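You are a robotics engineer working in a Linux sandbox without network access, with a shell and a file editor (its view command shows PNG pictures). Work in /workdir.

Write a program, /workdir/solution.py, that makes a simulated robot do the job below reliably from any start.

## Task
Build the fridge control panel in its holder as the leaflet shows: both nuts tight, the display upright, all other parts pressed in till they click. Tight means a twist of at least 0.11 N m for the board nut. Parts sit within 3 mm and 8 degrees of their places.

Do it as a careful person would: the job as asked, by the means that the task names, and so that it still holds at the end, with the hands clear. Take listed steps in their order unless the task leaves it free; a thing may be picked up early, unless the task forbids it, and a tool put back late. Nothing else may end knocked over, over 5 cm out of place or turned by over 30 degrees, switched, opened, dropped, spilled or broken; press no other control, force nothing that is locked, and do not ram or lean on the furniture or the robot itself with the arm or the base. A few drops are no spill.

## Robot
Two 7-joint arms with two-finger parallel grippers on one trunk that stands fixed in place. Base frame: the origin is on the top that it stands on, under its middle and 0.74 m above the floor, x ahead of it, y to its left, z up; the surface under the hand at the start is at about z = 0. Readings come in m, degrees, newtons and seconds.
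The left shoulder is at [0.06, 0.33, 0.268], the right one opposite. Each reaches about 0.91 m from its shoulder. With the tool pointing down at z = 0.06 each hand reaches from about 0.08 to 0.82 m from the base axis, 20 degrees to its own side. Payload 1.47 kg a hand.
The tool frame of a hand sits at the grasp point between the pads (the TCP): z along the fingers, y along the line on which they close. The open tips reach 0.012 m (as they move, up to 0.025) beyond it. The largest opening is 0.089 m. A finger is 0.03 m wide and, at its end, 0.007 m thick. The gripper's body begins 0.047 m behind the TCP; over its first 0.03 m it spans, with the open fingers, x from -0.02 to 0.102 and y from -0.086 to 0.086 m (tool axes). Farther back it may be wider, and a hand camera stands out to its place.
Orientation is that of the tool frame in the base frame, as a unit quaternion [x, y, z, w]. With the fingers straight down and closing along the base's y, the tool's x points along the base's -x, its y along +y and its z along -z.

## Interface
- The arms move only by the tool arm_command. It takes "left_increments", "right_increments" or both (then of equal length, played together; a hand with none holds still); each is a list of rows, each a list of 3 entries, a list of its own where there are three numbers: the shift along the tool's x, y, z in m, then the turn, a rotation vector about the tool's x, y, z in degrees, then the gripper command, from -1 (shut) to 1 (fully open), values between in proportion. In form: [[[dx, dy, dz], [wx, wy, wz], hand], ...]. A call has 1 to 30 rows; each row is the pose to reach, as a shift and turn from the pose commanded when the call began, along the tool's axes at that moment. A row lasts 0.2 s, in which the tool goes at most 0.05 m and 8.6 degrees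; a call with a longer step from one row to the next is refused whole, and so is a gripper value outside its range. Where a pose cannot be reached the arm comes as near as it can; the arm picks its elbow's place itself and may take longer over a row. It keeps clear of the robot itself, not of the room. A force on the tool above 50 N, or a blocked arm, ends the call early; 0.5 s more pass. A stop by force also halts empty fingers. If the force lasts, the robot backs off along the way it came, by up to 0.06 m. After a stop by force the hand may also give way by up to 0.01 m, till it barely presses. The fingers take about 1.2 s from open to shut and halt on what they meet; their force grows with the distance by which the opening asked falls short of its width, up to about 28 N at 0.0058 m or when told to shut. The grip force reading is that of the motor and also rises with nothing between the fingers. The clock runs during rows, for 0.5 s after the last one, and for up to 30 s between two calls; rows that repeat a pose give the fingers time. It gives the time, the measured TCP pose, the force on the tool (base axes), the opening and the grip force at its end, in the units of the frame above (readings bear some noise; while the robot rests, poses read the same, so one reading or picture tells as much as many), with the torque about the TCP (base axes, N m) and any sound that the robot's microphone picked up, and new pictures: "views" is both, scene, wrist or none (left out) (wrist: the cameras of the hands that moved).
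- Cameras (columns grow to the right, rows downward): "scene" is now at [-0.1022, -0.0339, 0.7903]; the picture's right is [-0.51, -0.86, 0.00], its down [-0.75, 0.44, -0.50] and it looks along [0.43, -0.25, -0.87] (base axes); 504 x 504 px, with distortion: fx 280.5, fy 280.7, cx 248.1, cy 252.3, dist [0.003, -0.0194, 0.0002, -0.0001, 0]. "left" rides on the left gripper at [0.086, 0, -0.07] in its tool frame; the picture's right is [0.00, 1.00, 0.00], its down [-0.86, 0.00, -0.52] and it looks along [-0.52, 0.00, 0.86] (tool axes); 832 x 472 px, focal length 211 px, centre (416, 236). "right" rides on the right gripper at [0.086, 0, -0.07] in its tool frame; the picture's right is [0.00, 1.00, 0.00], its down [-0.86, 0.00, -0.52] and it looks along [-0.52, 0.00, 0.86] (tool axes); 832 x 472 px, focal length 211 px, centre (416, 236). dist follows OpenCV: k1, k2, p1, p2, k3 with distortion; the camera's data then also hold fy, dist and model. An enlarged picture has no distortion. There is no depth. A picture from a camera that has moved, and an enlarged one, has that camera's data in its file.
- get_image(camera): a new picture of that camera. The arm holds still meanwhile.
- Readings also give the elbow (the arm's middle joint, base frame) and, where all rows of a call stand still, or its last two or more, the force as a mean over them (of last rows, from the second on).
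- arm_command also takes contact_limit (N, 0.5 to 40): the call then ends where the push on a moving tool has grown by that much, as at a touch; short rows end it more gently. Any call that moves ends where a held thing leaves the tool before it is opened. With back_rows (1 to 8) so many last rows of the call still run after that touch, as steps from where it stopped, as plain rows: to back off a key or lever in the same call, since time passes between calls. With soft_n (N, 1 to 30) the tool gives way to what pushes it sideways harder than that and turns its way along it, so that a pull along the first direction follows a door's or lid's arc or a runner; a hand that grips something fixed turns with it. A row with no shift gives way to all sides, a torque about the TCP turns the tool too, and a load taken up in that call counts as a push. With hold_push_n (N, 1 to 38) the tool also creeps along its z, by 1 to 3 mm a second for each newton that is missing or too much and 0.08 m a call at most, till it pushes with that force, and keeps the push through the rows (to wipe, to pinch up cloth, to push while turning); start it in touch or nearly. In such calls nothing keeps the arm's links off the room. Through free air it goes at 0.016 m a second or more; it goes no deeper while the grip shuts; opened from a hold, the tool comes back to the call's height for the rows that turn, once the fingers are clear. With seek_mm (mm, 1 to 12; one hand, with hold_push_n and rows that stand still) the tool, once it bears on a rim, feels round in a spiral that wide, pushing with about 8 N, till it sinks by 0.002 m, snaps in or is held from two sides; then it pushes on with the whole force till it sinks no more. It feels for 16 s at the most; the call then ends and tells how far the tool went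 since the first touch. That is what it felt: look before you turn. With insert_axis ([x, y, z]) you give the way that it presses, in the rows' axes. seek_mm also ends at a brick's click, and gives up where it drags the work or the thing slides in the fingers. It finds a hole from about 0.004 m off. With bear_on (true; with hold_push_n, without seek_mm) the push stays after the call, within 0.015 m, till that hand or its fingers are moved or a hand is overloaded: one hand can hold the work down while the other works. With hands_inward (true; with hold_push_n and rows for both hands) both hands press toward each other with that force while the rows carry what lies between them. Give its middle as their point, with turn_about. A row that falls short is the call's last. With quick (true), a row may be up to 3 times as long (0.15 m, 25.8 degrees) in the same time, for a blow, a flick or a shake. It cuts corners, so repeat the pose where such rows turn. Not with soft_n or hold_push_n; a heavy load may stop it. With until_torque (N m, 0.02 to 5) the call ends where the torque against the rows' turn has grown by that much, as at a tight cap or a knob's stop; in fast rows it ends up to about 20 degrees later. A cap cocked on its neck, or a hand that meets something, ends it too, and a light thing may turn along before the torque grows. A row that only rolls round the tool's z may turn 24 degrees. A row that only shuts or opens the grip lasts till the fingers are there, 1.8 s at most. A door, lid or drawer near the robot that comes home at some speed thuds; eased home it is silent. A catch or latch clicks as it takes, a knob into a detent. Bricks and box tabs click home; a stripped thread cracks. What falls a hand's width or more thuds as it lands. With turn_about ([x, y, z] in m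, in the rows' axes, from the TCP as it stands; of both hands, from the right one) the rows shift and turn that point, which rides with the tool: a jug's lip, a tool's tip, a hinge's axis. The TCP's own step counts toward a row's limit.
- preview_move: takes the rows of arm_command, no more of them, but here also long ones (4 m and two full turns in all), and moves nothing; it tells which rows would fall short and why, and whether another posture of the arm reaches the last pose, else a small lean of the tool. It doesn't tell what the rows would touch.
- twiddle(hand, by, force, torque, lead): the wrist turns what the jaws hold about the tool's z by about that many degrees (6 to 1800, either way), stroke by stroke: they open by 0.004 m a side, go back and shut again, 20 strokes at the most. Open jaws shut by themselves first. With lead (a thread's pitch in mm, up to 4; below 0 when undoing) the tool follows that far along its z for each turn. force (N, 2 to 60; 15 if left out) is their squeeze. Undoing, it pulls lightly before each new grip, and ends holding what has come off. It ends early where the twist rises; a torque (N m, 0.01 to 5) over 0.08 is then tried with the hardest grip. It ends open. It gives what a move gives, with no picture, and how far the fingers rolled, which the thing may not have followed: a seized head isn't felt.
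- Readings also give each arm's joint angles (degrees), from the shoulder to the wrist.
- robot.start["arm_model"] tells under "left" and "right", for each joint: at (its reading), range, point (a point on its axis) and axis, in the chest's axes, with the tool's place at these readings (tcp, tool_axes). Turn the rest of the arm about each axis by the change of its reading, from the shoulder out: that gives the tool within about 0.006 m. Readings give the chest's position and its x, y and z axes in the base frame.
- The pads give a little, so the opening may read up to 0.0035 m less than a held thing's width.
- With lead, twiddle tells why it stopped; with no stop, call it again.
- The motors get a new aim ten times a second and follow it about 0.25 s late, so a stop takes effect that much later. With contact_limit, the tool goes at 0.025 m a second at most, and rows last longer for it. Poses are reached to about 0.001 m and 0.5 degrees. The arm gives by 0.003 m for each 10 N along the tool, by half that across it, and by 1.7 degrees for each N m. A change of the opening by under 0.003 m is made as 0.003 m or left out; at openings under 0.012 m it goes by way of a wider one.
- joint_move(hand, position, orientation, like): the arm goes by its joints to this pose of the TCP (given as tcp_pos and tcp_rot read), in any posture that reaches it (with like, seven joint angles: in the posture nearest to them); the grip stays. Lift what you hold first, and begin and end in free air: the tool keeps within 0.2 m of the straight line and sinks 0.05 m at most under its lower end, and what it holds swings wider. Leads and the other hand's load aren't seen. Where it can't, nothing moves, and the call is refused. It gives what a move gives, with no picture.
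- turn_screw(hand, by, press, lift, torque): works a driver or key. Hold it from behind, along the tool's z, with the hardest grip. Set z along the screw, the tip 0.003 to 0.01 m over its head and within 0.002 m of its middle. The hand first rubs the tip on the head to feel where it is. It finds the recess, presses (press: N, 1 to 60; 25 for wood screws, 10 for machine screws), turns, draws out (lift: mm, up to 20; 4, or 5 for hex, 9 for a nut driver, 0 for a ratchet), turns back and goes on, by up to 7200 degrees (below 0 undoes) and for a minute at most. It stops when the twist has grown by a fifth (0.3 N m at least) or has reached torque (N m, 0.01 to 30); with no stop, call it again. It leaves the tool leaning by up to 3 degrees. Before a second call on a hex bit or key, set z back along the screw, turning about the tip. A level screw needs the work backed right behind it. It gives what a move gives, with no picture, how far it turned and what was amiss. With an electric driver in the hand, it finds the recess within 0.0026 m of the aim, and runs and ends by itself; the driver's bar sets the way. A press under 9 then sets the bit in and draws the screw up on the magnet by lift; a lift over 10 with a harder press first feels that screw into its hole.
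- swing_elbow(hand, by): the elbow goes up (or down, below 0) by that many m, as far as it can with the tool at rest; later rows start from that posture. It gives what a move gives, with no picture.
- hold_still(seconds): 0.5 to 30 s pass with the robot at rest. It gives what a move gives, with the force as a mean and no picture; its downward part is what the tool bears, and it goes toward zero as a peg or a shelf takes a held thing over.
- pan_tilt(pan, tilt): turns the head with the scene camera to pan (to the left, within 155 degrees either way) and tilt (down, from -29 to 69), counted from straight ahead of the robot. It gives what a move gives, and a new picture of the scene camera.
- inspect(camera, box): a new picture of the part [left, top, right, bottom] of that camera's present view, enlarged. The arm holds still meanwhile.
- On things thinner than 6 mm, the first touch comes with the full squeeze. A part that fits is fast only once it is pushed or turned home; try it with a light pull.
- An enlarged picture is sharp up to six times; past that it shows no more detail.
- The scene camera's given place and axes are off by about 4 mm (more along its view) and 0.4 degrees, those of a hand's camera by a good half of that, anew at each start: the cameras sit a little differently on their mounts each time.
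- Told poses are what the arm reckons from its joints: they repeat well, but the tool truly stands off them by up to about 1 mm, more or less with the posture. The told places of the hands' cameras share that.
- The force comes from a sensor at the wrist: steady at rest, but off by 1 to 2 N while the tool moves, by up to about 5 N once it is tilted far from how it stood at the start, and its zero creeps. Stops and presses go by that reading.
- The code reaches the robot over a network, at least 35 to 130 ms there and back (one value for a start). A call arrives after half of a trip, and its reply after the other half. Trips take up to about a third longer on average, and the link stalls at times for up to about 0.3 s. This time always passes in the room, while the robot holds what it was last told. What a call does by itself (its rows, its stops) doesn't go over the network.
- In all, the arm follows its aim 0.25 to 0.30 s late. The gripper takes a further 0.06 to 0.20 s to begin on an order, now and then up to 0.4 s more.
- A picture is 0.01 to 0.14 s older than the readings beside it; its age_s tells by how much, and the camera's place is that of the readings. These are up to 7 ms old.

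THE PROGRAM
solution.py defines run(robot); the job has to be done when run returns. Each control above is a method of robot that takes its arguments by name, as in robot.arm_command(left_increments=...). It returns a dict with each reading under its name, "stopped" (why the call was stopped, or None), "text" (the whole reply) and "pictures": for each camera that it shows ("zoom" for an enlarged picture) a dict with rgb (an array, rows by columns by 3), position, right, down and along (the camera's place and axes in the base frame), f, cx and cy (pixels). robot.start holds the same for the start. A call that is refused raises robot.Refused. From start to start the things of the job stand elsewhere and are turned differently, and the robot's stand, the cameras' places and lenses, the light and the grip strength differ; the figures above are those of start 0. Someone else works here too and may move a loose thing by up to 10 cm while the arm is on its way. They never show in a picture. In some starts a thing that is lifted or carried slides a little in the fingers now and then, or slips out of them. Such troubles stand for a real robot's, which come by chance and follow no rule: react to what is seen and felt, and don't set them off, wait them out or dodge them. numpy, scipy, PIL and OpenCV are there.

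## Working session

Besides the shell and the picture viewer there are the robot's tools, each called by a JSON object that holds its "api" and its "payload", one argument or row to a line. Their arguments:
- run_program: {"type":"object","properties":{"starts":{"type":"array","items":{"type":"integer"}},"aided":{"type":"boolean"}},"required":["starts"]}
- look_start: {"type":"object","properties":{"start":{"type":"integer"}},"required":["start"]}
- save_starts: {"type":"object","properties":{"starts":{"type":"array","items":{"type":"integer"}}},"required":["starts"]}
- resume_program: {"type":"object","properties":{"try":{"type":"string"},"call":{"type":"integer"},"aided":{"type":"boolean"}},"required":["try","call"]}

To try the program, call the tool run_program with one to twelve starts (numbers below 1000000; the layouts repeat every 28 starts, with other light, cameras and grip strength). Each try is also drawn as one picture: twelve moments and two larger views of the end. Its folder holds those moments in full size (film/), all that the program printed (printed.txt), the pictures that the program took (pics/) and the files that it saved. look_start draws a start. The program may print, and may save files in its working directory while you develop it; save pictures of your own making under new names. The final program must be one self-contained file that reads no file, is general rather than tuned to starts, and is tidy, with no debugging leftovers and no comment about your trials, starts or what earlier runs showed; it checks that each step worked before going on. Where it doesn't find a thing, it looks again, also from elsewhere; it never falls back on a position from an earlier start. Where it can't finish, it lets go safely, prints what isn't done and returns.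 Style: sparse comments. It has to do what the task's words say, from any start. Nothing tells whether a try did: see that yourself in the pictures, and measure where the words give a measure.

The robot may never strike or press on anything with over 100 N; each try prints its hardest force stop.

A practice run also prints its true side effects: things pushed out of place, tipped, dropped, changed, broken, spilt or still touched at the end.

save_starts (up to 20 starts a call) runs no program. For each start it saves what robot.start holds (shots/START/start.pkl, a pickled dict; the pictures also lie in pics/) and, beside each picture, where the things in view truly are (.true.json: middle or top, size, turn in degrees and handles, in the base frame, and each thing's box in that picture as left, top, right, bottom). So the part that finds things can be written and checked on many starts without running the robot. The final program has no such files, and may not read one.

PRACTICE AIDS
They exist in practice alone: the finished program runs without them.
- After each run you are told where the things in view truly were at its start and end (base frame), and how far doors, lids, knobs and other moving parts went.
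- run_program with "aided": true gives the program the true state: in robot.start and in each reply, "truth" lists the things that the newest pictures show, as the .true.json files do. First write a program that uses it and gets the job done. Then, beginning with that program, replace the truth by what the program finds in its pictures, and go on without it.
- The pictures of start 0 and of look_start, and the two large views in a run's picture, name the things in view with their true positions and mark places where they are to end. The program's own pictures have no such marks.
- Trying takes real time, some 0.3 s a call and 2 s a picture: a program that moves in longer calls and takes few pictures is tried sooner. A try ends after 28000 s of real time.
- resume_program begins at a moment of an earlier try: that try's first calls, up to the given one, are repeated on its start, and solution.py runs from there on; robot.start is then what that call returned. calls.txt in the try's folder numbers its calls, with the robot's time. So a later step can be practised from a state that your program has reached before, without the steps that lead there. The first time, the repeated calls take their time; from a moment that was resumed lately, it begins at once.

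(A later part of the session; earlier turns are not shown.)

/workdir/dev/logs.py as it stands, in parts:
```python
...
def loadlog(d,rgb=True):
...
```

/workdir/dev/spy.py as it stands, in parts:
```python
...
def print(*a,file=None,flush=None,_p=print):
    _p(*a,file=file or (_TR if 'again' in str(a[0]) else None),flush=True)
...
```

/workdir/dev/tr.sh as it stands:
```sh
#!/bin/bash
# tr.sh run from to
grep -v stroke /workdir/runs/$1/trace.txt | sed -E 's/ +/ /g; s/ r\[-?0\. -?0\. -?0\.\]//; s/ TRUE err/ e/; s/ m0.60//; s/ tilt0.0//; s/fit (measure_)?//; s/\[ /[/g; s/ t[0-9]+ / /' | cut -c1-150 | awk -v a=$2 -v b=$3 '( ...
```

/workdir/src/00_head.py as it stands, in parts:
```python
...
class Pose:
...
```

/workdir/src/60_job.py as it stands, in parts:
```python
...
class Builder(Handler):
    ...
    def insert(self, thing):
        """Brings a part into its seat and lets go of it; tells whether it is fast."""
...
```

{"api": "run_program", "payload": {
  "starts": [281,289,291,293,294,295,296,297,298,299,300,301],
  "aided": true
}}

```text
start 281: the program ran to its end; ended at 1199 s after 724 calls; force stops 0; side effects: none; picture: runs/039_start281/film.png
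truly, at the start (base frame, m): circuit board middle [0.106, -0.027, 0.013], turned 87.0 degrees; board nut middle [0.242, 0.005, 0.006], turned 70.0 degrees; board nut middle [0.292, -0.432, 0.006], turned -172.0 degrees; fuse middle [0.387, 0.01, 0.015], turned -90.0 degrees; relay middle [0.524, 0.032, 0.009], turned 113.0 degrees; buzzer middle [0.369, -0.16, 0.009], turned 164.0 degrees; number display middle [0.469, -0.419, 0.009], turned 106.0 degrees; panel cover middle [0.472, -0.181, 0.017], turned -92.0 degrees; orange key cap middle [0.256, -0.345, 0.008], turned -3.0 degrees; blue key cap middle [0.342, -0.396, 0.008], turned 110.0 degrees; green key cap middle [0.4, -0.407, 0.008], turned 31.0 degrees; fuse rest middle [0.388, 0.01, 0.007], turned -90.0 degrees; panel back plate middle [0.315, -0.165, 0.026], turned -90.0 degrees; board rest middle [0.174, -0.216, 0.006], turned -85.0 degrees; leaflet middle [0.633, -0.223, 0.133], turned -93.0 degrees; dishcloth middle [0.391, 0.224, 0.016], its own corners [[0.37, 0.205, 0.001], [0.388, 0.119, 0.009], [0.335, 0.232, 0.035], [0.481, 0.317, 0.001]], 32% lying open
truly, at the end (base frame, m): circuit board middle [0.316, -0.166, 0.039], turned -90.0 degrees; board nut middle [0.316, -0.027, 0.034], turned 23.0 degrees; board nut middle [0.316, -0.303, 0.034], turned -124.0 degrees; fuse middle [0.317, -0.067, 0.038], turned -90.0 degrees; relay middle [0.316, -0.104, 0.038], turned -180.0 degrees; buzzer middle [0.316, -0.134, 0.038], turned -168.0 degrees; number display middle [0.316, -0.178, 0.038], turned -90.0 degrees; panel cover middle [0.316, -0.165, 0.035], turned -90.0 degrees; orange key cap middle [0.316, -0.218, 0.054], turned 102.0 degrees; blue key cap middle [0.316, -0.244, 0.054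], turned 140.0 degrees; green key cap middle [0.316, -0.27, 0.054], turned 76.0 degrees; scouring block middle [0.265, 0.346, 0.039], turned 0.0 degrees; mist bottle middle [0.265, 0.417, 0.056], turned -90.0 degrees; dishcloth middle [0.391, 0.224, 0.016], its own corners [[0.37, 0.205, 0.001], [0.388, 0.119, 0.009], [0.335, 0.232, 0.035], [0.481, 0.317, 0.001]], 32% lying open; drip cup middle [0.265, 0.488, 0.022], turned -90.0 degrees; teal cleaning caddy middle [0.425, 0.477, 0.023], turned -90.0 degrees
The panel is built.

start 289: the program ran to its end; ended at 1159 s after 780 calls; force stops 0; side effects: none; picture: runs/039_start289/film.png
truly, at the start (base frame, m): circuit board middle [0.173, -0.644, 0.013], turned -15.0 degrees; board nut middle [0.208, -0.21, 0.006], turned -152.0 degrees; fuse middle [0.393, -0.202, 0.015], turned -72.0 degrees; relay middle [0.443, -0.131, 0.009], turned -63.0 degrees; buzzer middle [0.23, -0.119, 0.009], turned 97.0 degrees; number display middle [0.158, -0.26, 0.009], turned 79.0 degrees; panel cover middle [0.48, -0.365, 0.017], turned -90.0 degrees; orange key cap middle [0.413, -0.279, 0.008], turned 8.0 degrees; blue key cap middle [0.488, -0.589, 0.008], turned 153.0 degrees; green key cap middle [0.418, -0.564, 0.008], turned -154.0 degrees; dishcloth middle [0.391, 0.024, 0.016], its own corners [[0.37, 0.005, 0.001], [0.388, -0.081, 0.009], [0.335, 0.032, 0.035], [0.481, 0.117, 0.001]], 32% lying open; panel back plate middle [0.315, -0.365, 0.026], turned -90.0 degrees; fuse rest middle [0.393, -0.202, 0.007], turned -72.0 degrees; leaflet middle [0.637, -0.31, 0.133], turned -85.0 degrees; scouring block middle [0.265, 0.146, 0.039], turned 0.0 degrees; board rest middle [0.22,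 -0.365, 0.006], turned -90.0 degrees
truly, at the end (base frame, m): circuit board middle [0.315, -0.366, 0.039], turned -90.0 degrees; board nut middle [0.316, -0.502, 0.034], turned 112.0 degrees; fuse middle [0.315, -0.268, 0.038], turned -90.0 degrees; relay middle [0.315, -0.304, 0.038], turned 0.0 degrees; buzzer middle [0.315, -0.334, 0.038], turned 36.0 degrees; number display middle [0.315, -0.378, 0.038], turned -90.0 degrees; panel cover middle [0.316, -0.364, 0.035], turned -90.0 degrees; orange key cap middle [0.315, -0.418, 0.054], turned -37.0 degrees; blue key cap middle [0.315, -0.444, 0.054], turned 168.0 degrees; green key cap middle [0.315, -0.47, 0.054], turned -154.0 degrees; handle divider middle [0.41, 0.455, 0.069], turned -90.0 degrees; mist bottle middle [0.265, 0.217, 0.056], turned -90.0 degrees; scrubbing brush middle [0.265, 0.43, 0.039], turned -90.0 degrees; drip cup middle [0.265, 0.288, 0.022], turned -90.0 degrees; teal cleaning caddy middle [0.425, 0.277, 0.023], turned -90.0 degrees; scouring block middle [0.265, 0.146, 0.039], turned 0.0 degrees
The panel is built.

start 291: the program ran to its end; ended at 1202 s after 752 calls; force stops 0; side effects: none; picture: runs/039_start291/film.png
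truly, at the start (base frame, m): circuit board middle [0.216, -0.139, 0.025], turned 79.0 degrees; board nut middle [0.415, -0.089, 0.006], turned -146.0 degrees; board nut middle [0.234, -0.354, 0.006], turned -8.0 degrees; fuse middle [0.409, 0.044, 0.015], turned -85.0 degrees; relay middle [0.071, -0.123, 0.009], turned -96.0 degrees; buzzer middle [0.502, 0.036, 0.009], turned 11.0 degrees; number display middle [0.402, -0.194, 0.009], turned 109.0 degrees; panel cover middle [0.48, -0.165, 0.017], turned -90.0 degrees; orange key cap middle [0.377, -0.348, 0.008], turned -179.0 degrees; blue key cap middle [0.173, -0.334, 0.008], turned -164.0 degrees; green key cap middle [0.415, -0.14, 0.008], turned -25.0 degrees; leaflet middle [0.631, -0.172, 0.133], turned -90.0 degrees; fuse rest middle [0.41, 0.044, 0.007], turned -85.0 degrees; panel back plate middle [0.315, -0.165, 0.026], turned -90.0 degrees; dishcloth middle [0.391, 0.224, 0.016], its own corners [[0.37, 0.206, 0.001], [0.388, 0.119, 0.009], [0.335, 0.232, 0.035], [0.481, 0.317, 0.001]], 32% lying open; board rest middle [0.223, -0.118, 0.006], turned -89.0 degrees
truly, at the end (base frame, m): circuit board middle [0.316, -0.165, 0.039], turned -90.0 degrees; board nut middle [0.316, -0.302, 0.034], turned 166.0 degrees; fuse middle [0.316, -0.066, 0.038], turned -90.0 degrees; buzzer middle [0.316, -0.133, 0.038], turned -18.0 degrees; number display middle [0.316, -0.177, 0.038], turned -90.0 degrees; panel cover middle [0.316, -0.164, 0.035], turned -90.0 degrees; orange key cap middle [0.316, -0.217, 0.054], turned -89.0 degrees; blue key cap middle [0.316, -0.243, 0.054], turned -73.0 degrees; green key cap middle [0.317, -0.269, 0.054], turned -10.0 degrees; scouring block middle [0.265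, 0.346, 0.039], turned 0.0 degrees; mist bottle middle [0.265, 0.417, 0.056], turned -90.0 degrees; dishcloth middle [0.391, 0.224, 0.016], its own corners [[0.37, 0.206, 0.001], [0.388, 0.119, 0.009], [0.335, 0.232, 0.035], [0.481, 0.317, 0.001]], 32% lying open; drip cup middle [0.265, 0.488, 0.022], turned -90.0 degrees; teal cleaning caddy middle [0.425, 0.477, 0.023], turned -90.0 degrees
The panel is built.

start 293: the program ran to its end; ended at 1090 s after 738 calls; force stops 0; side effects: none; picture: runs/039_start293/film.png
truly, at the start (base frame, m): circuit board middle [0.193, -0.225, 0.02], turned 85.0 degrees; board nut middle [0.115, -0.104, 0.006], turned 53.0 degrees; board nut middle [0.394, -0.359, 0.006], turned 99.0 degrees; fuse middle [0.413, -0.003, 0.015], turned -90.0 degrees; relay middle [0.36, 0.064, 0.009], turned 131.0 degrees; buzzer middle [0.502, 0.03, 0.009], turned 171.0 degrees; number display middle [0.26, 0.119, 0.009], turned 19.0 degrees; panel cover middle [0.474, -0.16, 0.017], turned 91.0 degrees; orange key cap middle [0.413, -0.408, 0.008], turned 175.0 degrees; blue key cap middle [0.329, -0.421, 0.008], turned -28.0 degrees; green key cap middle [0.194, -0.42, 0.008], turned 66.0 degrees; fuse rest middle [0.413, -0.003, 0.007], turned -90.0 degrees; panel back plate middle [0.315, -0.165, 0.026], turned -90.0 degrees; board rest middle [0.231, -0.13, 0.006], turned -88.0 degrees; leaflet middle [0.642, -0.194, 0.133], turned -93.0 degrees; dishcloth middle [0.391, 0.224, 0.016], its own corners [[0.37, 0.205, 0.001], [0.388, 0.119, 0.009], [0.335, 0.232, 0.035], [0.481, 0.317, 0.001]], 32% lying open
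truly, at the end (base frame, m): circuit board middle [0.316, -0.165, 0.039], turned -90.0 degrees; board nut middle [0.316, -0.027, 0.038], turned 145.0 degrees; board nut middle [0.316, -0.303, 0.034], turned 109.0 degrees; fuse middle [0.413, -0.003, 0.015], turned -90.0 degrees; relay middle [0.36, 0.064, 0.009], turned 131.0 degrees; buzzer middle [0.502, 0.03, 0.009], turned 171.0 degrees; number display middle [0.26, 0.119, 0.009], turned 19.0 degrees; panel cover middle [0.474, -0.16, 0.017], turned 91.0 degrees; orange key cap middle [0.413, -0.408, 0.008], turned 175.0 degrees; blue key cap middle [0.329, -0.421, 0.008], turned -28.0 degrees; green key cap middle [0.194, -0.42, 0.008], turned 66.0 degrees; scouring block middle [0.265, 0.346, 0.039], turned 0.0 degrees; mist bottle middle [0.265, 0.417, 0.056], turned -90.0 degrees; dishcloth middle [0.391, 0.224, 0.016], its own corners [[0.37, 0.205, 0.001], [0.388, 0.119, 0.009], [0.335, 0.232, 0.035], [0.481, 0.317, 0.001]], 32% lying open; drip cup middle [0.265, 0.488, 0.022], turned -90.0 degrees; teal cleaning caddy middle [0.425, 0.477, 0.023], turned -90.0 degrees
Stopped, because the nut could not be fitted. Not fitted: nut, fuse, buzzer, relay, display, cover, orange cap, blue cap, green cap.

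start 294: the program ran to its end; ended at 1247 s after 804 calls; force stops 0; side effects: none; picture: runs/039_start294/film.png
truly, at the start (base frame, m): circuit board middle [0.191, -0.132, 0.025], turned -101.0 degrees; board nut middle [0.149, -0.226, 0.006], turned 35.0 degrees; fuse middle [0.366, 0.055, 0.015], turned -92.0 degrees; relay middle [0.41, -0.263, 0.009], turned 117.0 degrees; buzzer middle [0.324, -0.389, 0.009], turned 78.0 degrees; number display middle [0.376, -0.417, 0.009], turned -71.0 degrees; panel cover middle [0.48, -0.154, 0.017], turned -86.0 degrees; orange key cap middle [0.19, -0.413, 0.008], turned 109.0 degrees; green key cap middle [0.41, -0.199, 0.008], turned 146.0 degrees; fuse rest middle [0.367, 0.055, 0.007], turned -92.0 degrees; panel back plate middle [0.315, -0.165, 0.026], turned -90.0 degrees; leaflet middle [0.636, -0.1, 0.133], turned -91.0 degrees; board rest middle [0.226, -0.169, 0.006], turned -91.0 degrees; dishcloth middle [0.391, 0.224, 0.016], its own corners [[0.37, 0.206, 0.001], [0.388, 0.119, 0.009], [0.335, 0.232, 0.035], [0.481, 0.317, 0.001]], 32% lying open
truly, at the end (base frame, m): circuit board middle [0.314, -0.164, 0.039], turned -90.0 degrees; fuse middle [0.314, -0.066, 0.038], turned -90.0 degrees; relay middle [0.314, -0.102, 0.038], turned 180.0 degrees; buzzer middle [0.314, -0.132, 0.038], turned 101.0 degrees; number display middle [0.314, -0.176, 0.038], turned -90.0 degrees; panel cover middle [0.315, -0.164, 0.035], turned -90.0 degrees; orange key cap middle [0.315, -0.216, 0.054], turned -130.0 degrees; blue key cap middle [0.315, -0.242, 0.054], turned 107.0 degrees; green key cap middle [0.315, -0.268, 0.054], turned 147.0 degrees; scouring block middle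 [0.265, 0.346, 0.039], turned 0.0 degrees; mist bottle middle [0.265, 0.417, 0.056], turned -90.0 degrees; dishcloth middle [0.391, 0.224, 0.016], its own corners [[0.37, 0.206, 0.001], [0.388, 0.119, 0.009], [0.335, 0.232, 0.035], [0.481, 0.317, 0.001]], 32% lying open; drip cup middle [0.265, 0.488, 0.022], turned -90.0 degrees; teal cleaning caddy middle [0.425, 0.477, 0.023], turned -90.0 degrees
The panel is built.

start 295: the program ran to its end; ended at 1135 s after 753 calls; force stops 0; side effects: none; picture: runs/039_start295/film.png
truly, at the start (base frame, m): circuit board middle [0.191, -0.226, 0.021], turned 91.0 degrees; board nut middle [0.103, -0.178, 0.006], turned 2.0 degrees; fuse middle [0.387, -0.197, 0.015], turned -91.0 degrees; relay middle [0.317, -0.078, 0.009], turned 88.0 degrees; buzzer middle [0.391, -0.503, 0.009], turned 56.0 degrees; number display middle [0.478, -0.154, 0.009], turned 33.0 degrees; panel cover middle [0.48, -0.365, 0.017], turned -90.0 degrees; orange key cap middle [0.396, -0.296, 0.008], turned -130.0 degrees; green key cap middle [0.426, -0.377, 0.008], turned -133.0 degrees; dishcloth middle [0.391, 0.024, 0.016], its own corners [[0.37, 0.005, 0.001], [0.388, -0.081, 0.009], [0.335, 0.032, 0.035], [0.481, 0.117, 0.001]], 32% lying open; fuse rest middle [0.387, -0.197, 0.007], turned -91.0 degrees; panel back plate middle [0.315, -0.365, 0.026], turned -90.0 degrees; leaflet middle [0.633, -0.335, 0.133], turned -93.0 degrees; board rest middle [0.218, -0.417, 0.006], turned -90.0 degrees; scouring block middle [0.265, 0.146, 0.039], turned 0.0 degrees; mist bottle middle [0.265, 0.217, 0.056], turned -90.0 degrees
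truly, at the end (base frame, m): circuit board middle [0.315, -0.365, 0.039], turned -90.0 degrees; fuse middle [0.315, -0.268, 0.038], turned -90.0 degrees; relay middle [0.315, -0.303, 0.038], turned 0.0 degrees; buzzer middle [0.315, -0.333, 0.038], turned -4.0 degrees; number display middle [0.315, -0.377, 0.038], turned -90.0 degrees; panel cover middle [0.315, -0.366, 0.035], turned -90.0 degrees; orange key cap middle [0.315, -0.417, 0.054], turned -174.0 degrees; blue key cap middle [0.315, -0.443, 0.054], turned 22.0 degrees; green key cap middle [0.315, -0.469, 0.054], turned -133.0 degrees; handle divider middle [0.41, 0.455, 0.069], turned -90.0 degrees; mist bottle middle [0.265, 0.217, 0.056], turned -90.0 degrees; scrubbing brush middle [0.265, 0.43, 0.039], turned -90.0 degrees; drip cup middle [0.265, 0.288, 0.022], turned -90.0 degrees; teal cleaning caddy middle [0.425, 0.277, 0.023], turned -90.0 degrees; scouring block middle [0.265, 0.146, 0.039], turned 0.0 degrees; panel back plate middle [0.315, -0.366, 0.026], turned -90.0 degrees
The panel is built.

start 296: the program ran to its end; ended at 1195 s after 722 calls; force stops 0; side effects: none; picture: runs/039_start296/film.png
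truly, at the start (base frame, m): circuit board middle [0.224, -0.036, 0.019], turned -98.0 degrees; board nut middle [0.129, -0.066, 0.006], turned 148.0 degrees; board nut middle [0.153, -0.259, 0.006], turned -23.0 degrees; fuse middle [0.389, -0.14, 0.015], turned -88.0 degrees; relay middle [0.242, -0.441, 0.009], turned -102.0 degrees; buzzer middle [0.156, -0.306, 0.009], turned 162.0 degrees; number display middle [0.424, 0.026, 0.009], turned -126.0 degrees; panel cover middle [0.483, -0.245, 0.017], turned -94.0 degrees; orange key cap middle [0.231, -0.479, 0.008], turned 26.0 degrees; green key cap middle [0.427, -0.461, 0.008], turned 154.0 degrees; fuse rest middle [0.389, -0.14, 0.007], turned -88.0 degrees; leaflet middle [0.649, -0.206, 0.133], turned -90.0 degrees; dishcloth middle [0.391, 0.174, 0.016], its own corners [[0.37, 0.155, 0.001], [0.388, 0.069, 0.009], [0.335, 0.182, 0.035], [0.481, 0.267, 0.001]], 32% lying open; panel back plate middle [0.315, -0.215, 0.026], turned -90.0 degrees; board rest middle [0.216, -0.281, 0.006], turned -91.0 degrees
truly, at the end (base frame, m): circuit board middle [0.316, -0.215, 0.039], turned -90.0 degrees; fuse middle [0.316, -0.117, 0.039], turned -90.0 degrees; number display middle [0.316, -0.227, 0.038], turned -90.0 degrees; panel cover middle [0.316, -0.214, 0.035], turned -90.0 degrees; orange key cap middle [0.316, -0.267, 0.054], turned 71.0 degrees; blue key cap middle [0.316, -0.293, 0.054], turned -109.0 degrees; green key cap middle [0.316, -0.319, 0.054], turned 155.0 degrees; mist bottle middle [0.265, 0.367, 0.056], turned -90.0 degrees; scouring block middle [0.265, 0.296, 0.039], turned 0.0 degrees; drip cup middle [0.265, 0.438, 0.022], turned -90.0 degrees; teal cleaning caddy middle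 [0.425, 0.427, 0.023], turned -90.0 degrees; dishcloth middle [0.391, 0.174, 0.016], its own corners [[0.37, 0.155, 0.001], [0.388, 0.069, 0.009], [0.335, 0.182, 0.035], [0.481, 0.267, 0.001]], 32% lying open
The panel is built.

start 297: the program ran to its end; ended at 1319 s after 843 calls; force stops 0; side effects: none; picture: runs/039_start297/film.png
truly, at the start (base frame, m): circuit board middle [0.215, -0.117, 0.025], turned -93.0 degrees; board nut middle [0.251, 0.119, 0.006], turned -163.0 degrees; board nut middle [0.205, -0.299, 0.006], turned -80.0 degrees; fuse middle [0.39, 0.044, 0.015], turned -91.0 degrees; relay middle [0.379, -0.072, 0.009], turned 118.0 degrees; buzzer middle [0.155, 0.081, 0.009], turned 110.0 degrees; number display middle [0.096, -0.229, 0.009], turned 66.0 degrees; panel cover middle [0.472, -0.135, 0.017], turned 88.0 degrees; orange key cap middle [0.241, -0.459, 0.008], turned 72.0 degrees; blue key cap middle [0.457, -0.406, 0.008], turned -37.0 degrees; green key cap middle [0.381, -0.473, 0.008], turned 67.0 degrees; panel back plate middle [0.315, -0.165, 0.026], turned -90.0 degrees; fuse rest middle [0.391, 0.044, 0.007], turned -91.0 degrees; leaflet middle [0.631, -0.193, 0.133], turned -89.0 degrees; board rest middle [0.215, -0.117, 0.006], turned -93.0 degrees; dishcloth middle [0.391, 0.224, 0.016], its own corners [[0.37, 0.206, 0.001], [0.388, 0.119, 0.009], [0.335, 0.232, 0.035], [0.481, 0.317, 0.001]], 32% lying open
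truly, at the end (base frame, m): circuit board middle [0.315, -0.165, 0.039], turned -90.0 degrees; board nut middle [0.316, -0.026, 0.034], turned 163.0 degrees; board nut middle [0.315, -0.302, 0.034], turned 54.0 degrees; fuse middle [0.315, -0.066, 0.038], turned -90.0 degrees; relay middle [0.315, -0.103, 0.038], turned 90.0 degrees; number display middle [0.315, -0.177, 0.038], turned -90.0 degrees; panel cover middle [0.316, -0.164, 0.035], turned -90.0 degrees; orange key cap middle [0.315, -0.217, 0.054], turned 133.0 degrees; blue key cap middle [0.314, -0.243, 0.054], turned -7.0 degrees; green key cap middle [0.314, -0.269, 0.054], turned 97.0 degrees; scouring block middle [0.265, 0.346, 0.039], turned 0.0 degrees; mist bottle middle [0.265, 0.417, 0.056], turned -90.0 degrees; dishcloth middle [0.391, 0.224, 0.016], its own corners [[0.37, 0.206, 0.001], [0.388, 0.119, 0.009], [0.335, 0.232, 0.035], [0.481, 0.317, 0.001]], 32% lying open; drip cup middle [0.265, 0.488, 0.022], turned -90.0 degrees; teal cleaning caddy middle [0.425, 0.477, 0.023], turned -90.0 degrees
The panel is built.

start 298: the program ran to its end; ended at 1143 s after 700 calls; force stops 0; side effects: none; picture: runs/039_start298/film.png
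truly, at the start (base frame, m): circuit board middle [0.222, -0.197, 0.025], turned -90.0 degrees; board nut middle [0.13, -0.163, 0.006], turned 98.0 degrees; board nut middle [0.418, -0.114, 0.006], turned -169.0 degrees; fuse middle [0.411, -0.019, 0.015], turned -79.0 degrees; relay middle [0.118, -0.107, 0.009], turned 51.0 degrees; buzzer middle [0.434, 0.042, 0.009], turned 79.0 degrees; number display middle [0.263, 0.064, 0.009], turned -101.0 degrees; panel cover middle [0.481, -0.299, 0.017], turned -87.0 degrees; orange key cap middle [0.356, -0.373, 0.008], turned -69.0 degrees; blue key cap middle [0.377, -0.422, 0.008], turned -166.0 degrees; green key cap middle [0.267, -0.385, 0.008], turned -7.0 degrees; fuse rest middle [0.412, -0.018, 0.007], turned -79.0 degrees; panel back plate middle [0.315, -0.165, 0.026], turned -90.0 degrees; leaflet middle [0.637, -0.163, 0.133], turned -90.0 degrees; board rest middle [0.222, -0.197, 0.006], turned -90.0 degrees; dishcloth middle [0.391, 0.224, 0.016], its own corners [[0.37, 0.205, 0.001], [0.388, 0.119, 0.009], [0.335, 0.232, 0.035], [0.481, 0.317, 0.001]], 32% lying open
truly, at the end (base frame, m): circuit board middle [0.316, -0.164, 0.039], turned -90.0 degrees; board nut middle [0.316, -0.026, 0.034], turned -159.0 degrees; fuse middle [0.316, -0.066, 0.038], turned -90.0 degrees; buzzer middle [0.316, -0.132, 0.038], turned 55.0 degrees; number display middle [0.316, -0.176, 0.038], turned -90.0 degrees; panel cover middle [0.315, -0.164, 0.035], turned -90.0 degrees; orange key cap middle [0.316, -0.216, 0.054], turned -54.0 degrees; blue key cap middle [0.316, -0.242, 0.054], turned -135.0 degrees; green key cap middle [0.316, -0.268, 0.054], turned 9.0 degrees; scouring block middle [0.265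, 0.346, 0.039], turned 0.0 degrees; mist bottle middle [0.265, 0.417, 0.056], turned -90.0 degrees; dishcloth middle [0.391, 0.224, 0.016], its own corners [[0.37, 0.205, 0.001], [0.388, 0.119, 0.009], [0.335, 0.232, 0.035], [0.481, 0.317, 0.001]], 32% lying open; drip cup middle [0.265, 0.488, 0.022], turned -90.0 degrees; teal cleaning caddy middle [0.425, 0.477, 0.023], turned -90.0 degrees
The panel is built.

start 299: the program ran to its end; ended at 1173 s after 748 calls; force stops 0; side effects: none; picture: runs/039_start299/film.png
truly, at the start (base frame, m): circuit board middle [0.23, -0.393, 0.025], turned -89.0 degrees; board nut middle [0.218, -0.076, 0.006], turned -44.0 degrees; board nut middle [0.391, -0.625, 0.006], turned -171.0 degrees; fuse middle [0.41, -0.208, 0.015], turned -105.0 degrees; relay middle [0.193, -0.202, 0.009], turned -32.0 degrees; buzzer middle [0.169, -0.385, 0.009], turned 136.0 degrees; number display middle [0.37, -0.117, 0.009], turned -171.0 degrees; panel cover middle [0.484, -0.396, 0.017], turned -91.0 degrees; orange key cap middle [0.407, -0.436, 0.008], turned -104.0 degrees; blue key cap middle [0.577, -0.522, 0.008], turned 115.0 degrees; green key cap middle [0.073, -0.578, 0.008], turned -98.0 degrees; dishcloth middle [0.391, 0.024, 0.016], its own corners [[0.37, 0.006, 0.001], [0.388, -0.081, 0.009], [0.335, 0.032, 0.035], [0.481, 0.117, 0.001]], 32% lying open; fuse rest middle [0.41, -0.208, 0.007], turned -105.0 degrees; scouring block middle [0.265, 0.146, 0.039], turned 0.0 degrees; leaflet middle [0.636, -0.266, 0.133], turned -90.0 degrees; mist bottle middle [0.265, 0.217, 0.056], turned -90.0 degrees
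truly, at the end (base frame, m): circuit board middle [0.316, -0.364, 0.039], turned -90.0 degrees; board nut middle [0.315, -0.502, 0.034], turned -109.0 degrees; board nut middle [0.316, -0.226, 0.034], turned -114.0 degrees; fuse middle [0.316, -0.266, 0.038], turned -90.0 degrees; relay middle [0.316, -0.302, 0.038], turned -91.0 degrees; number display middle [0.316, -0.376, 0.038], turned -90.0 degrees; panel cover middle [0.315, -0.364, 0.035], turned -90.0 degrees; orange key cap middle [0.315, -0.416, 0.054], turned -105.0 degrees; blue key cap middle [0.315, -0.442, 0.054], turned 160.0 degrees; green key cap middle [0.315, -0.468, 0.054], turned -53.0 degrees; handle divider middle [0.41, 0.455, 0.069], turned -90.0 degrees; mist bottle middle [0.265, 0.217, 0.056], turned -90.0 degrees; scrubbing brush middle [0.265, 0.43, 0.039], turned -90.0 degrees; drip cup middle [0.265, 0.288, 0.022], turned -90.0 degrees; teal cleaning caddy middle [0.425, 0.277, 0.023], turned -90.0 degrees; scouring block middle [0.265, 0.146, 0.039], turned 0.0 degrees
The panel is built.

start 300: the program ran to its end; ended at 1054 s after 675 calls; force stops 0; side effects: none; picture: runs/039_start300/film.png
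truly, at the start (base frame, m): circuit board middle [0.146, -0.042, 0.025], turned -94.0 degrees; board nut middle [0.423, 0.092, 0.006], turned -94.0 degrees; board nut middle [0.538, -0.334, 0.006], turned 88.0 degrees; fuse middle [0.405, 0.004, 0.015], turned -81.0 degrees; relay middle [0.506, 0.072, 0.009], turned -99.0 degrees; buzzer middle [0.39, -0.179, 0.009], turned -41.0 degrees; number display middle [0.277, 0.089, 0.009], turned 75.0 degrees; panel cover middle [0.501, -0.129, 0.017], turned -88.0 degrees; orange key cap middle [0.269, -0.375, 0.008], turned 13.0 degrees; blue key cap middle [0.524, -0.381, 0.008], turned 24.0 degrees; green key cap middle [0.223, -0.346, 0.008], turned 10.0 degrees; leaflet middle [0.653, -0.06, 0.133], turned -91.0 degrees; panel back plate middle [0.315, -0.165, 0.026], turned -90.0 degrees; fuse rest middle [0.405, 0.004, 0.007], turned -81.0 degrees; board rest middle [0.198, -0.134, 0.006], turned -74.0 degrees; dishcloth middle [0.391, 0.224, 0.016], its own corners [[0.37, 0.205, 0.001], [0.388, 0.119, 0.009], [0.335, 0.232, 0.035], [0.481, 0.317, 0.001]], 32% lying open
truly, at the end (base frame, m): circuit board middle [0.315, -0.165, 0.039], turned -90.0 degrees; board nut middle [0.315, -0.026, 0.034], turned -96.0 degrees; board nut middle [0.314, -0.302, 0.034], turned 158.0 degrees; fuse middle [0.315, -0.066, 0.038], turned -90.0 degrees; relay middle [0.315, -0.103, 0.038], turned -90.0 degrees; buzzer middle [0.315, -0.133, 0.038], turned -40.0 degrees; number display middle [0.315, -0.177, 0.038], turned -90.0 degrees; panel cover middle [0.315, -0.164, 0.035], turned -90.0 degrees; orange key cap middle [0.315, -0.217, 0.054], turned 73.0 degrees; blue key cap middle [0.315, -0.243, 0.054], turned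 55.0 degrees; green key cap middle [0.316, -0.269, 0.054], turned 70.0 degrees; scouring block middle [0.265, 0.346, 0.039], turned 0.0 degrees; mist bottle middle [0.265, 0.417, 0.056], turned -90.0 degrees; dishcloth middle [0.391, 0.224, 0.016], its own corners [[0.37, 0.205, 0.001], [0.388, 0.119, 0.009], [0.335, 0.232, 0.035], [0.481, 0.317, 0.001]], 32% lying open; drip cup middle [0.265, 0.488, 0.022], turned -90.0 degrees; teal cleaning caddy middle [0.425, 0.477, 0.023], turned -90.0 degrees
The panel is built.

start 301: the program ran to its end; ended at 1178 s after 751 calls; force stops 0; side effects: none; picture: runs/039_start301/film.png
truly, at the start (base frame, m): circuit board middle [0.23, -0.215, 0.025], turned -91.0 degrees; board nut middle [0.244, -0.039, 0.006], turned 92.0 degrees; board nut middle [0.213, -0.501, 0.006], turned -7.0 degrees; fuse middle [0.455, -0.061, 0.015], turned -114.0 degrees; relay middle [0.315, 0.09, 0.009], turned 5.0 degrees; buzzer middle [0.386, -0.255, 0.009], turned 156.0 degrees; number display middle [0.104, -0.174, 0.009], turned 151.0 degrees; panel cover middle [0.478, -0.32, 0.017], turned -90.0 degrees; orange key cap middle [0.407, -0.38, 0.008], turned -31.0 degrees; blue key cap middle [0.417, -0.328, 0.008], turned 21.0 degrees; green key cap middle [0.242, -0.443, 0.008], turned 25.0 degrees; fuse rest middle [0.455, -0.061, 0.007], turned -114.0 degrees; panel back plate middle [0.315, -0.215, 0.026], turned -90.0 degrees; leaflet middle [0.655, -0.275, 0.133], turned -89.0 degrees; board rest middle [0.23, -0.215, 0.006], turned -91.0 degrees; dishcloth middle [0.391, 0.174, 0.016], its own corners [[0.37, 0.155, 0.001], [0.388, 0.069, 0.009], [0.335, 0.182, 0.035], [0.481, 0.267, 0.001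]], 32% lying open
truly, at the end (base frame, m): circuit board middle [0.315, -0.214, 0.039], turned -90.0 degrees; board nut middle [0.316, -0.077, 0.034], turned 45.0 degrees; board nut middle [0.316, -0.353, 0.034], turned 50.0 degrees; fuse middle [0.316, -0.115, 0.038], turned -90.0 degrees; relay middle [0.316, -0.152, 0.038], turned -1.0 degrees; buzzer middle [0.316, -0.182, 0.038], turned 96.0 degrees; number display middle [0.315, -0.226, 0.038], turned -90.0 degrees; panel cover middle [0.316, -0.215, 0.035], turned -90.0 degrees; orange key cap middle [0.315, -0.266, 0.054], turned -1.0 degrees; blue key cap middle [0.315, -0.292, 0.054], turned 36.0 degrees; green key cap middle [0.315, -0.318, 0.054], turned 40.0 degrees; mist bottle middle [0.265, 0.367, 0.056], turned -90.0 degrees; scouring block middle [0.265, 0.296, 0.039], turned 0.0 degrees; drip cup middle [0.265, 0.438, 0.022], turned -90.0 degrees; teal cleaning caddy middle [0.425, 0.427, 0.023], turned -90.0 degrees; dishcloth middle [0.391, 0.174, 0.016], its own corners [[0.37, 0.155, 0.001], [0.388, 0.069, 0.009], [0.335, 0.182, 0.035], [0.481, 0.267, 0.001]], 32% lying open
The panel is built.
```

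```bash
cd /workdir; for d in runs/039_*; do echo "${d#runs/039_}: $(grep 'Trying again' $d/trace.txt | sed 's/Trying again: the //' | tr '\n' ' ' | cut -c1-260)"; done; dev/tr.sh 039_start293 200 470 | cut -c1-135 | head -50
```

```text
start281: display is not where it was seen. 
start289: 
start291: 
start293: right hand does not get to its place. nut does not click. nut does not click. nut does not click. nut does not click. nut does not click. nut does not click. nut does not click. nut does not click. nut does not click. nut does not click. nut does not click. nu
start294: 
start295: nut is not where it was seen. 
start296: 
start297: right arm was stopped on its way. 
start298: buzzer is not where it was seen. 
start299: relay is not where it was seen. 
start300: 
start301: 
 227 touch 0.2
 227 screw None
 229 refine nut s0.77 n86 d[-1. 0.9 0. ] e[0.2 0.1 0. ] yaw0.0 tilt0 z[0.029, 0.04]
 233 best sight nut s0.73 n106 d[1.9 0.4 0. ] e[-0.8 -0.4 -0.5] yaw0.0 tilt0 z[0.0, 0.011]
 239 take == nut right g20@0,0,13 o19.2 lean25 q[54. -21. 7. 160. 23. 60. -150.]
 246 put_down 
 254 best sight nut s0.94 n106 d[1.3 -0.7 0. ] e[0.3 -1.7 -0.5] yaw0.0 tilt0 z[0.0, 0.011]
 259 take == nut right g20@0,0,13 o19.2 lean0 q[122. 6. -48. 137. -174. -39. -35.]
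 262 measure_hold nut s0.00 hold[-0.1 -0. 28. ] e[-0.6 -2.2 0.6] yaw0.0 tilt0 z[0.063, 0.074]
 262 aim pin/plate s0.67 n32 d[0.9 -0.1 0. ] 
 264 measure_hold nut s0.00 hold[-0.1 -0. 28. ] e[-0. -2.1 0.5] yaw0.0 tilt0 z[0.041, 0.053]
 316 RAISE screw Trouble the right hand does not get to its place
 320 best sight nut s0.80 n106 d[-0. -1.7 0. ] tilt0.2 e[0.3 -2.6 1.9] yaw0.0 tilt0 z[0.032, 0.043]
 330 RAISE take Stuck the nut holds on to the panel
 339 touch 4.1
 348 touch 2.9
 353 push False ((12, 20, 28, 37),)
 353 RAISE Misfit the nut does not click
 357 best sight nut s0.90 n106 d[0.2 -1.4 0. ] e[-0.4 -2.5 1.5] yaw0.0 tilt0 z[0.032, 0.043]
 365 RAISE take Stuck the nut holds on to the panel
 374 touch 3.9
 383 touch 3.2
 388 push False ((12, 20, 28, 37),)
 388 RAISE Misfit the nut does not click
 392 best sight nut s0.88 n106 d[0.8 -1.7 0. ] e[0.3 -2.9 1.5] yaw0.0 tilt0 z[0.032, 0.043]
 402 RAISE take Stuck the nut holds on to the panel
 411 touch 3.0
 417 touch 4.2
 422 push False ((12, 20, 28, 37),)
 422 RAISE Misfit the nut does not click
 426 best sight nut s0.89 n106 d[0.8 -1.3 0. ] e[-0.7 -2.5 1.5] yaw0.0 tilt0 z[0.032, 0.043]
 433 RAISE take Stuck the nut holds on to the panel
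 441 touch 3.4
 448 touch 3.0
 453 push False ((12, 20, 28, 37),)
 453 RAISE Misfit the nut does not click
 457 best sight nut s0.89 n106 d[0.7 -1. 0. ] e[-0.8 -3.2 1.5] yaw0.0 tilt0 z[0.032, 0.043]
 465 RAISE take Stuck the nut holds on to the panel
```

```bash
cd /workdir && awk '$1+0>=262 && $1+0<=332' runs/039_start293/trace.txt | cut -c1-200 | grep -v "measure_\|fit aim" | head -30; cat src/30_arm.py; cat > /tmp/a.py <<'E'
import sys; sys.path.insert(0,'dev')
from rp import *
L=loadlog('/workdir/runs/039_start293')
for k in list(range(266,276))+list(range(304,319)):
    n,kw,r=L[k]
    if n=='inspect': continue
    rows=kw.get('right_increments') or []
    print(k,n[:5],len(rows),[a for a in kw if 'incr' not in a and a!='views'],np.round(np.array(r['right_tcp_pos'])*1e3,1),'yaw%.0f'%np.degrees(Pose(R=Rotation.from_quat(r['right_tcp_rot']).as_matrix()).yaw),r['right_opening'],np.round(r['right_joint angles']).astype(int),np.round(r['right_contact_force'],1),(r.get('stopped') or '')[:50])
E
python /tmp/a.py
```

```text
 268 t440 sink 6.5 of 15 F[0.  0.5 0.3]
 276 t450 stroke 18 0.1 True sum 36 Mz 0.01 ([0.034, 0.045], 0, -35.0)
 279 t457 stroke 2 0.18 False sum 72 Mz 0.02 ([0.034, 0.045], 0, -71.0)
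 292 t478 stroke 18 0.1 True sum 252 Mz 0.0 ([0.033, 0.044], 0, 108.0)
 295 t485 stroke 2 0.18 False sum 288 Mz 0.03 ([0.033, 0.044], 0, 73.0)
 316 t520 RAISE screw Trouble the right hand does not get to its place
 320 t526   best sight nut s0.80 m0.60 n106 d[-0.  -1.7  0. ] tilt0.2  TRUE err[ 0.3 -2.6  1.9] yaw0.0 tilt0 z[0.032, 0.043]
 325 t532 sink -0.8 of 18 F[-0.4  0.3  0.3]
 329 t535 sink 0.5 of 4 F[ 1.1  1.4 -0.5]
 330 t537 RAISE take Stuck the nut holds on to the panel


# ---------------------------------------------------------------- driving an arm

FULL_OPENING = 0.0887
GIVE = 0.3 * MM  # for each newton along the tool; half of it across
MOUNT_SPREAD = np.array([3, 3, 6, 5, 5, 5]) * MM


def straight(start, end, step=0.04, angle=0.12):
    """Evenly spaced poses after start, up to end."""
    change = start.step_to(end)
    count = int(max(np.linalg.norm(change[:3]) / step, np.linalg.norm(change[3:]) / angle)) + 1
    return [start.nudged(change * k / count) for k in range(1, count + 1)]


class Link:
    """The robot and its newest readings."""

    def __init__(self, robot):
        self.robot, self.readings, self.sounds = robot, dict(robot.start), []

    def call(self, name, **arguments):
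        try:
            reply = getattr(self.robot, name)(**arguments)
        except self.robot.Refused as refusal:
            raise Refusal(f'{name} was refused: {refusal}') from None
        self.readings.update(reply)
        if reply.get('heard'):
            self.sounds.append(str(reply['heard']))
        return reply


class Arm:
    def __init__(self, link, side):
        self.link, self.side = link, side
        self.chain = Chain(link.robot.start, side)
        self.grip = self.opening
        self.first = link.robot.start['pictures'][side]
        self.eye = self.tool.inv() @ camera_pose(self.first)
        self.mount, self.tint = np.zeros(6), np.ones(3)

    def reading(self, name):
        return np.array(self.link.readings[f'{self.side}_{name}'])

    @property
    def tool(self):
        return Pose(self.reading('tcp_pos'), Rotation.from_quat(self.reading('tcp_rot')).as_matrix())

    @property
    def joints(self):
        return np.radians(self.reading('joint angles'))

    @property
    def force(self):
        return self.reading('contact_force')

    @property
    def opening(self):
        return float(self.reading('opening'))

    def view(self, picture):
        tool = camera_pose(picture) @ self.eye.inv()
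        screens = [(hand_screen(self.opening), tool), (Balls(self.chain.balls(self.joints[None])[0]), Pose())]
        return View(picture, self.mount, self.tint, tool, screens + [block.screen() for block in STAND])

    def enlarge(self, low, high):
        """A new picture that holds a box of the whole view."""
        size = np.array(self.first['rgb'].shape[1::-1])
        low, high = np.clip([low, high], 0, size)
        half = size / 2 * max(((high - low) / size).max(), 1 / 6)
        middle = np.clip((low + high) / 2, half, size - half)
        box = np.rint(np.r_[middle - half, middle + half]).astype(int).tolist()
        return self.view(self.link.call('inspect', camera=self.side, box=box)['pictures']['zoom'])

    def look(self, points):
        pixels = View(self.first).project(points, self.tool @ self.eye @ Pose().nudged(self.mount))
        return self.enlarge(pixels.min(0), pixels.max(0))

    def calibrate(self):
        """Finds how the camera sits on its mount from the sight of the fingers; tells whether it did."""
        sights, corners = [], [(x, y, z) for x, z in ((-0.016, 0.03), (0.016, -0.015)) for y in (-0.06, 0.06)]
        for opening in (0.02, 0.05, FULL_OPENING):
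            self.set_grip(opening)
            view = self.look(self.tool(corners))
            view.screens = []
            sights.append((view, finger_shape(self.opening), lambda x, view: (view.tool, view.mounted(x))))
        search = [(5 * MM, MM), (5 * MM, MM), (12 * MM, 2 * MM)] + [(0, 1)] * 3
        fit = fit_edges(sights, np.zeros(6), MOUNT_SPREAD, search, np.array([1.2, 0.8, 0.5, 0.4, 0.3]) * MM)
        if fit.score > 0.4:
            self.mount = fit.x
        return fit.score > 0.4

    def balls(self):
        hand = hand_balls(self.opening)
        return np.vstack([self.chain.balls(self.joints[None])[0], np.c_[self.tool(hand[:, :3]), hand[:, 3]]])

    def command(self, rows, **options):
        """rows: a shift, a turn in degrees and an opening, in the tool's axes."""
        rows = [[np.array(shift, float).tolist(), np.array(degrees, float).tolist(),
                 float(np.clip(2 * opening / FULL_OPENING - 1, -1, 1))] for shift, degrees, opening in rows]
        return self.link.call('arm_command', **{f'{self.side}_increments': rows}, **options)

    def play(self, poses, **options):
        """Runs through tool poses, which count from the measured pose."""
        steps = [self.tool.inv() @ pose for pose in poses]
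        return self.command([(step.p, np.degrees(turn_vector(step.R)), self.grip) for step in steps], **options)

    def move(self, pose, step=0.02, **options):
        distance = np.linalg.norm(pose.p - self.tool.p)
        return self.play(straight(self.tool, pose, max(step, distance / 29)), **options)

    def settle(self, pose):
        """Goes to a pose as closely as the motors' steps allow."""
        for _ in range(4):
            if self.move(pose, contact_limit=12)['stopped']:
                raise Trouble(f'the {self.side} hand has met something')
            miss = np.abs(self.tool.step_to(pose))
            if miss[:2].max() < 0.6 * MM and miss[2] < MM and miss[3:].max() < 0.0055:
                return
        if miss[:3].max() > 2 * MM:
            raise Trouble(f'the {self.side} hand does not get to its place')

    def shift(self, by, step=0.02, **options):
        return self.move(self.tool.shifted(by), step, **options)

    def sink(self, depth, step=0.002, limit=4):
        """Goes down by depth or till it touches twice at one height; returns how far it stopped short."""
        goal, before = self.tool.p[2] - depth, np.inf
        for _ in range(5):
            stopped = self.shift(EZ * (goal - self.tool.p[2]), step, contact_limit=limit)['stopped']
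            if not stopped or before - self.tool.p[2] < MM or self.tool.p[2] - goal < MM:
                break
            before = self.tool.p[2]
        return self.tool.p[2] - goal

        self.grip = opening
        self.play([self.tool] * 3)

    def swing(self, posture):
        """Goes to a posture by the joints."""
        position, rotation = (v[0] for v in self.chain.tcp(posture[None]))
        reply = self.link.call('joint_move', hand=self.side, position=position.tolist(),
                               orientation=Rotation.from_matrix(rotation).as_quat().tolist(),
                               like=np.degrees(posture).tolist())
        if reply['stopped']:
            raise Trouble(f'the {self.side} arm was stopped on its way')
266 arm_c 1 ['contact_limit'] [314.5 -29.4  70.9] yaw-90 0.0192 [  83   32  -45  112 -150  -48  -69] [-0.2  0.9  0.1] 
267 arm_c 16 ['contact_limit'] [314.4 -29.   62.4] yaw-90 0.0192 [  82   33  -44  112 -149  -47  -69] [-0.1  0.5  0.4] stopped in row 11 (right hand): the force on the t
268 arm_c 7 ['contact_limit'] [314.4 -29.   62.4] yaw-90 0.0192 [  82   33  -44  112 -149  -47  -69] [0.  0.5 0.3] stopped in row 3 (right hand): the force on the to
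269 arm_c 3 [] [314.2 -29.1  62.4] yaw-108 0.0192 [  85   35  -48  112 -146  -48  -54] [-0.7  0.8  0.5] 
270 arm_c 3 [] [314.4 -29.2  62.5] yaw-108 0.0251 [  85   35  -48  112 -146  -48  -54] [-0.2  0.7  0.7] 
271 arm_c 1 ['contact_limit'] [314.4 -29.   58.1] yaw-108 0.0251 [  85   35  -48  113 -145  -48  -54] [0.1 0.7 0.2] 
272 arm_c 5 [] [314.6 -29.   59.5] yaw-72 0.0192 [  78   32  -38  112 -153  -46  -84] [0.3 0.6 0.9] 
273 arm_c 3 ['until_torque'] [314.8 -29.   59.6] yaw-108 0.0192 [  84   35  -47  112 -146  -48  -53] [-0.2  0.5  1. ] stopped in row 3 (right hand): the torque grew by 
274 arm_c 3 [] [314.8 -29.   59.5] yaw-108 0.0251 [  84   35  -47  112 -146  -48  -53] [-0.2  0.4  0.4] 
275 arm_c 1 ['contact_limit'] [314.5 -28.6  58.5] yaw-108 0.0257 [  84   35  -47  112 -146  -48  -54] [0.5 0.2 0.7] 
304 arm_c 5 [] [314.7 -29.   59.4] yaw-72 0.0189 [  76   31  -36  111 -155  -46  -82] [0.3 0.5 0.1] 
305 arm_c 3 ['until_torque'] [314.6 -28.9  59.3] yaw-108 0.0189 [  84   34  -47  112 -146  -48  -53] [0.4 2.7 2.6] 
306 arm_c 5 [] [314.8 -29.3  59.9] yaw-72 0.0192 [  77   31  -37  111 -154  -46  -82] [ 1.4 -0.4  2.7] 
307 arm_c 3 ['until_torque'] [314.  -28.9  59.7] yaw-108 0.0192 [  83   34  -46  112 -147  -48  -52] [-0.4 -0.6  5.7] 
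308 arm_c 5 [] [315.1 -28.9  60.1] yaw-72 0.0192 [  76   31  -36  111 -155  -46  -82] [1.2 0.6 2.2] 
309 arm_c 3 ['until_torque'] [314.1 -28.8  59.8] yaw-108 0.0192 [  82   34  -44  112 -148  -47  -52] [-1.9  0.1  6.2] 
310 arm_c 5 [] [314.5 -29.1  59.3] yaw-72 0.0189 [  75   30  -34  112 -156  -45  -81] [1.4 1.7 1.4] 
311 arm_c 3 ['until_torque'] [314.2 -29.2  59.3] yaw-108 0.0189 [  82   33  -44  112 -149  -47  -51] [0.6 0.5 0.8] stopped in row 3 (right hand): the torque grew by 
312 arm_c 3 [] [314.2 -29.2  59.4] yaw-108 0.0251 [  82   33  -44  112 -149  -47  -51] [0.1 0.7 0.3] 
313 arm_c 1 ['contact_limit'] [314.3 -29.2  59.3] yaw-108 0.0251 [  82   33  -44  112 -149  -47  -51] [0.1 0.7 2.1] 
314 arm_c 1 ['contact_limit'] [314.6 -28.9  59.5] yaw-108 0.0257 [  82   34  -44  112 -149  -47  -51] [0.2 0.2 5.3] 
315 arm_c 1 ['contact_limit'] [315.6 -29.1  58.7] yaw-108 0.0259 [  82   33  -44  112 -149  -46  -51] [ 1.8 -0.8  8.6] 
316 arm_c 1 ['contact_limit'] [312.  -28.4  54.8] yaw-108 0.0251 [  82   33  -43  113 -148  -46  -52] [0.1 3.4 0.6] 
317 arm_c 5 [] [312.6 -28.7  96.4] yaw-108 0.0251 [  85   30  -46  111 -153  -51  -48] [0.6 0.9 0.1] 
318 arm_c 3 [] [312.8 -28.9  96.1] yaw-108 0.0332 [  85   30  -46  111 -153  -51  -48] [ 0.2  0.6 -0.1] 
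```

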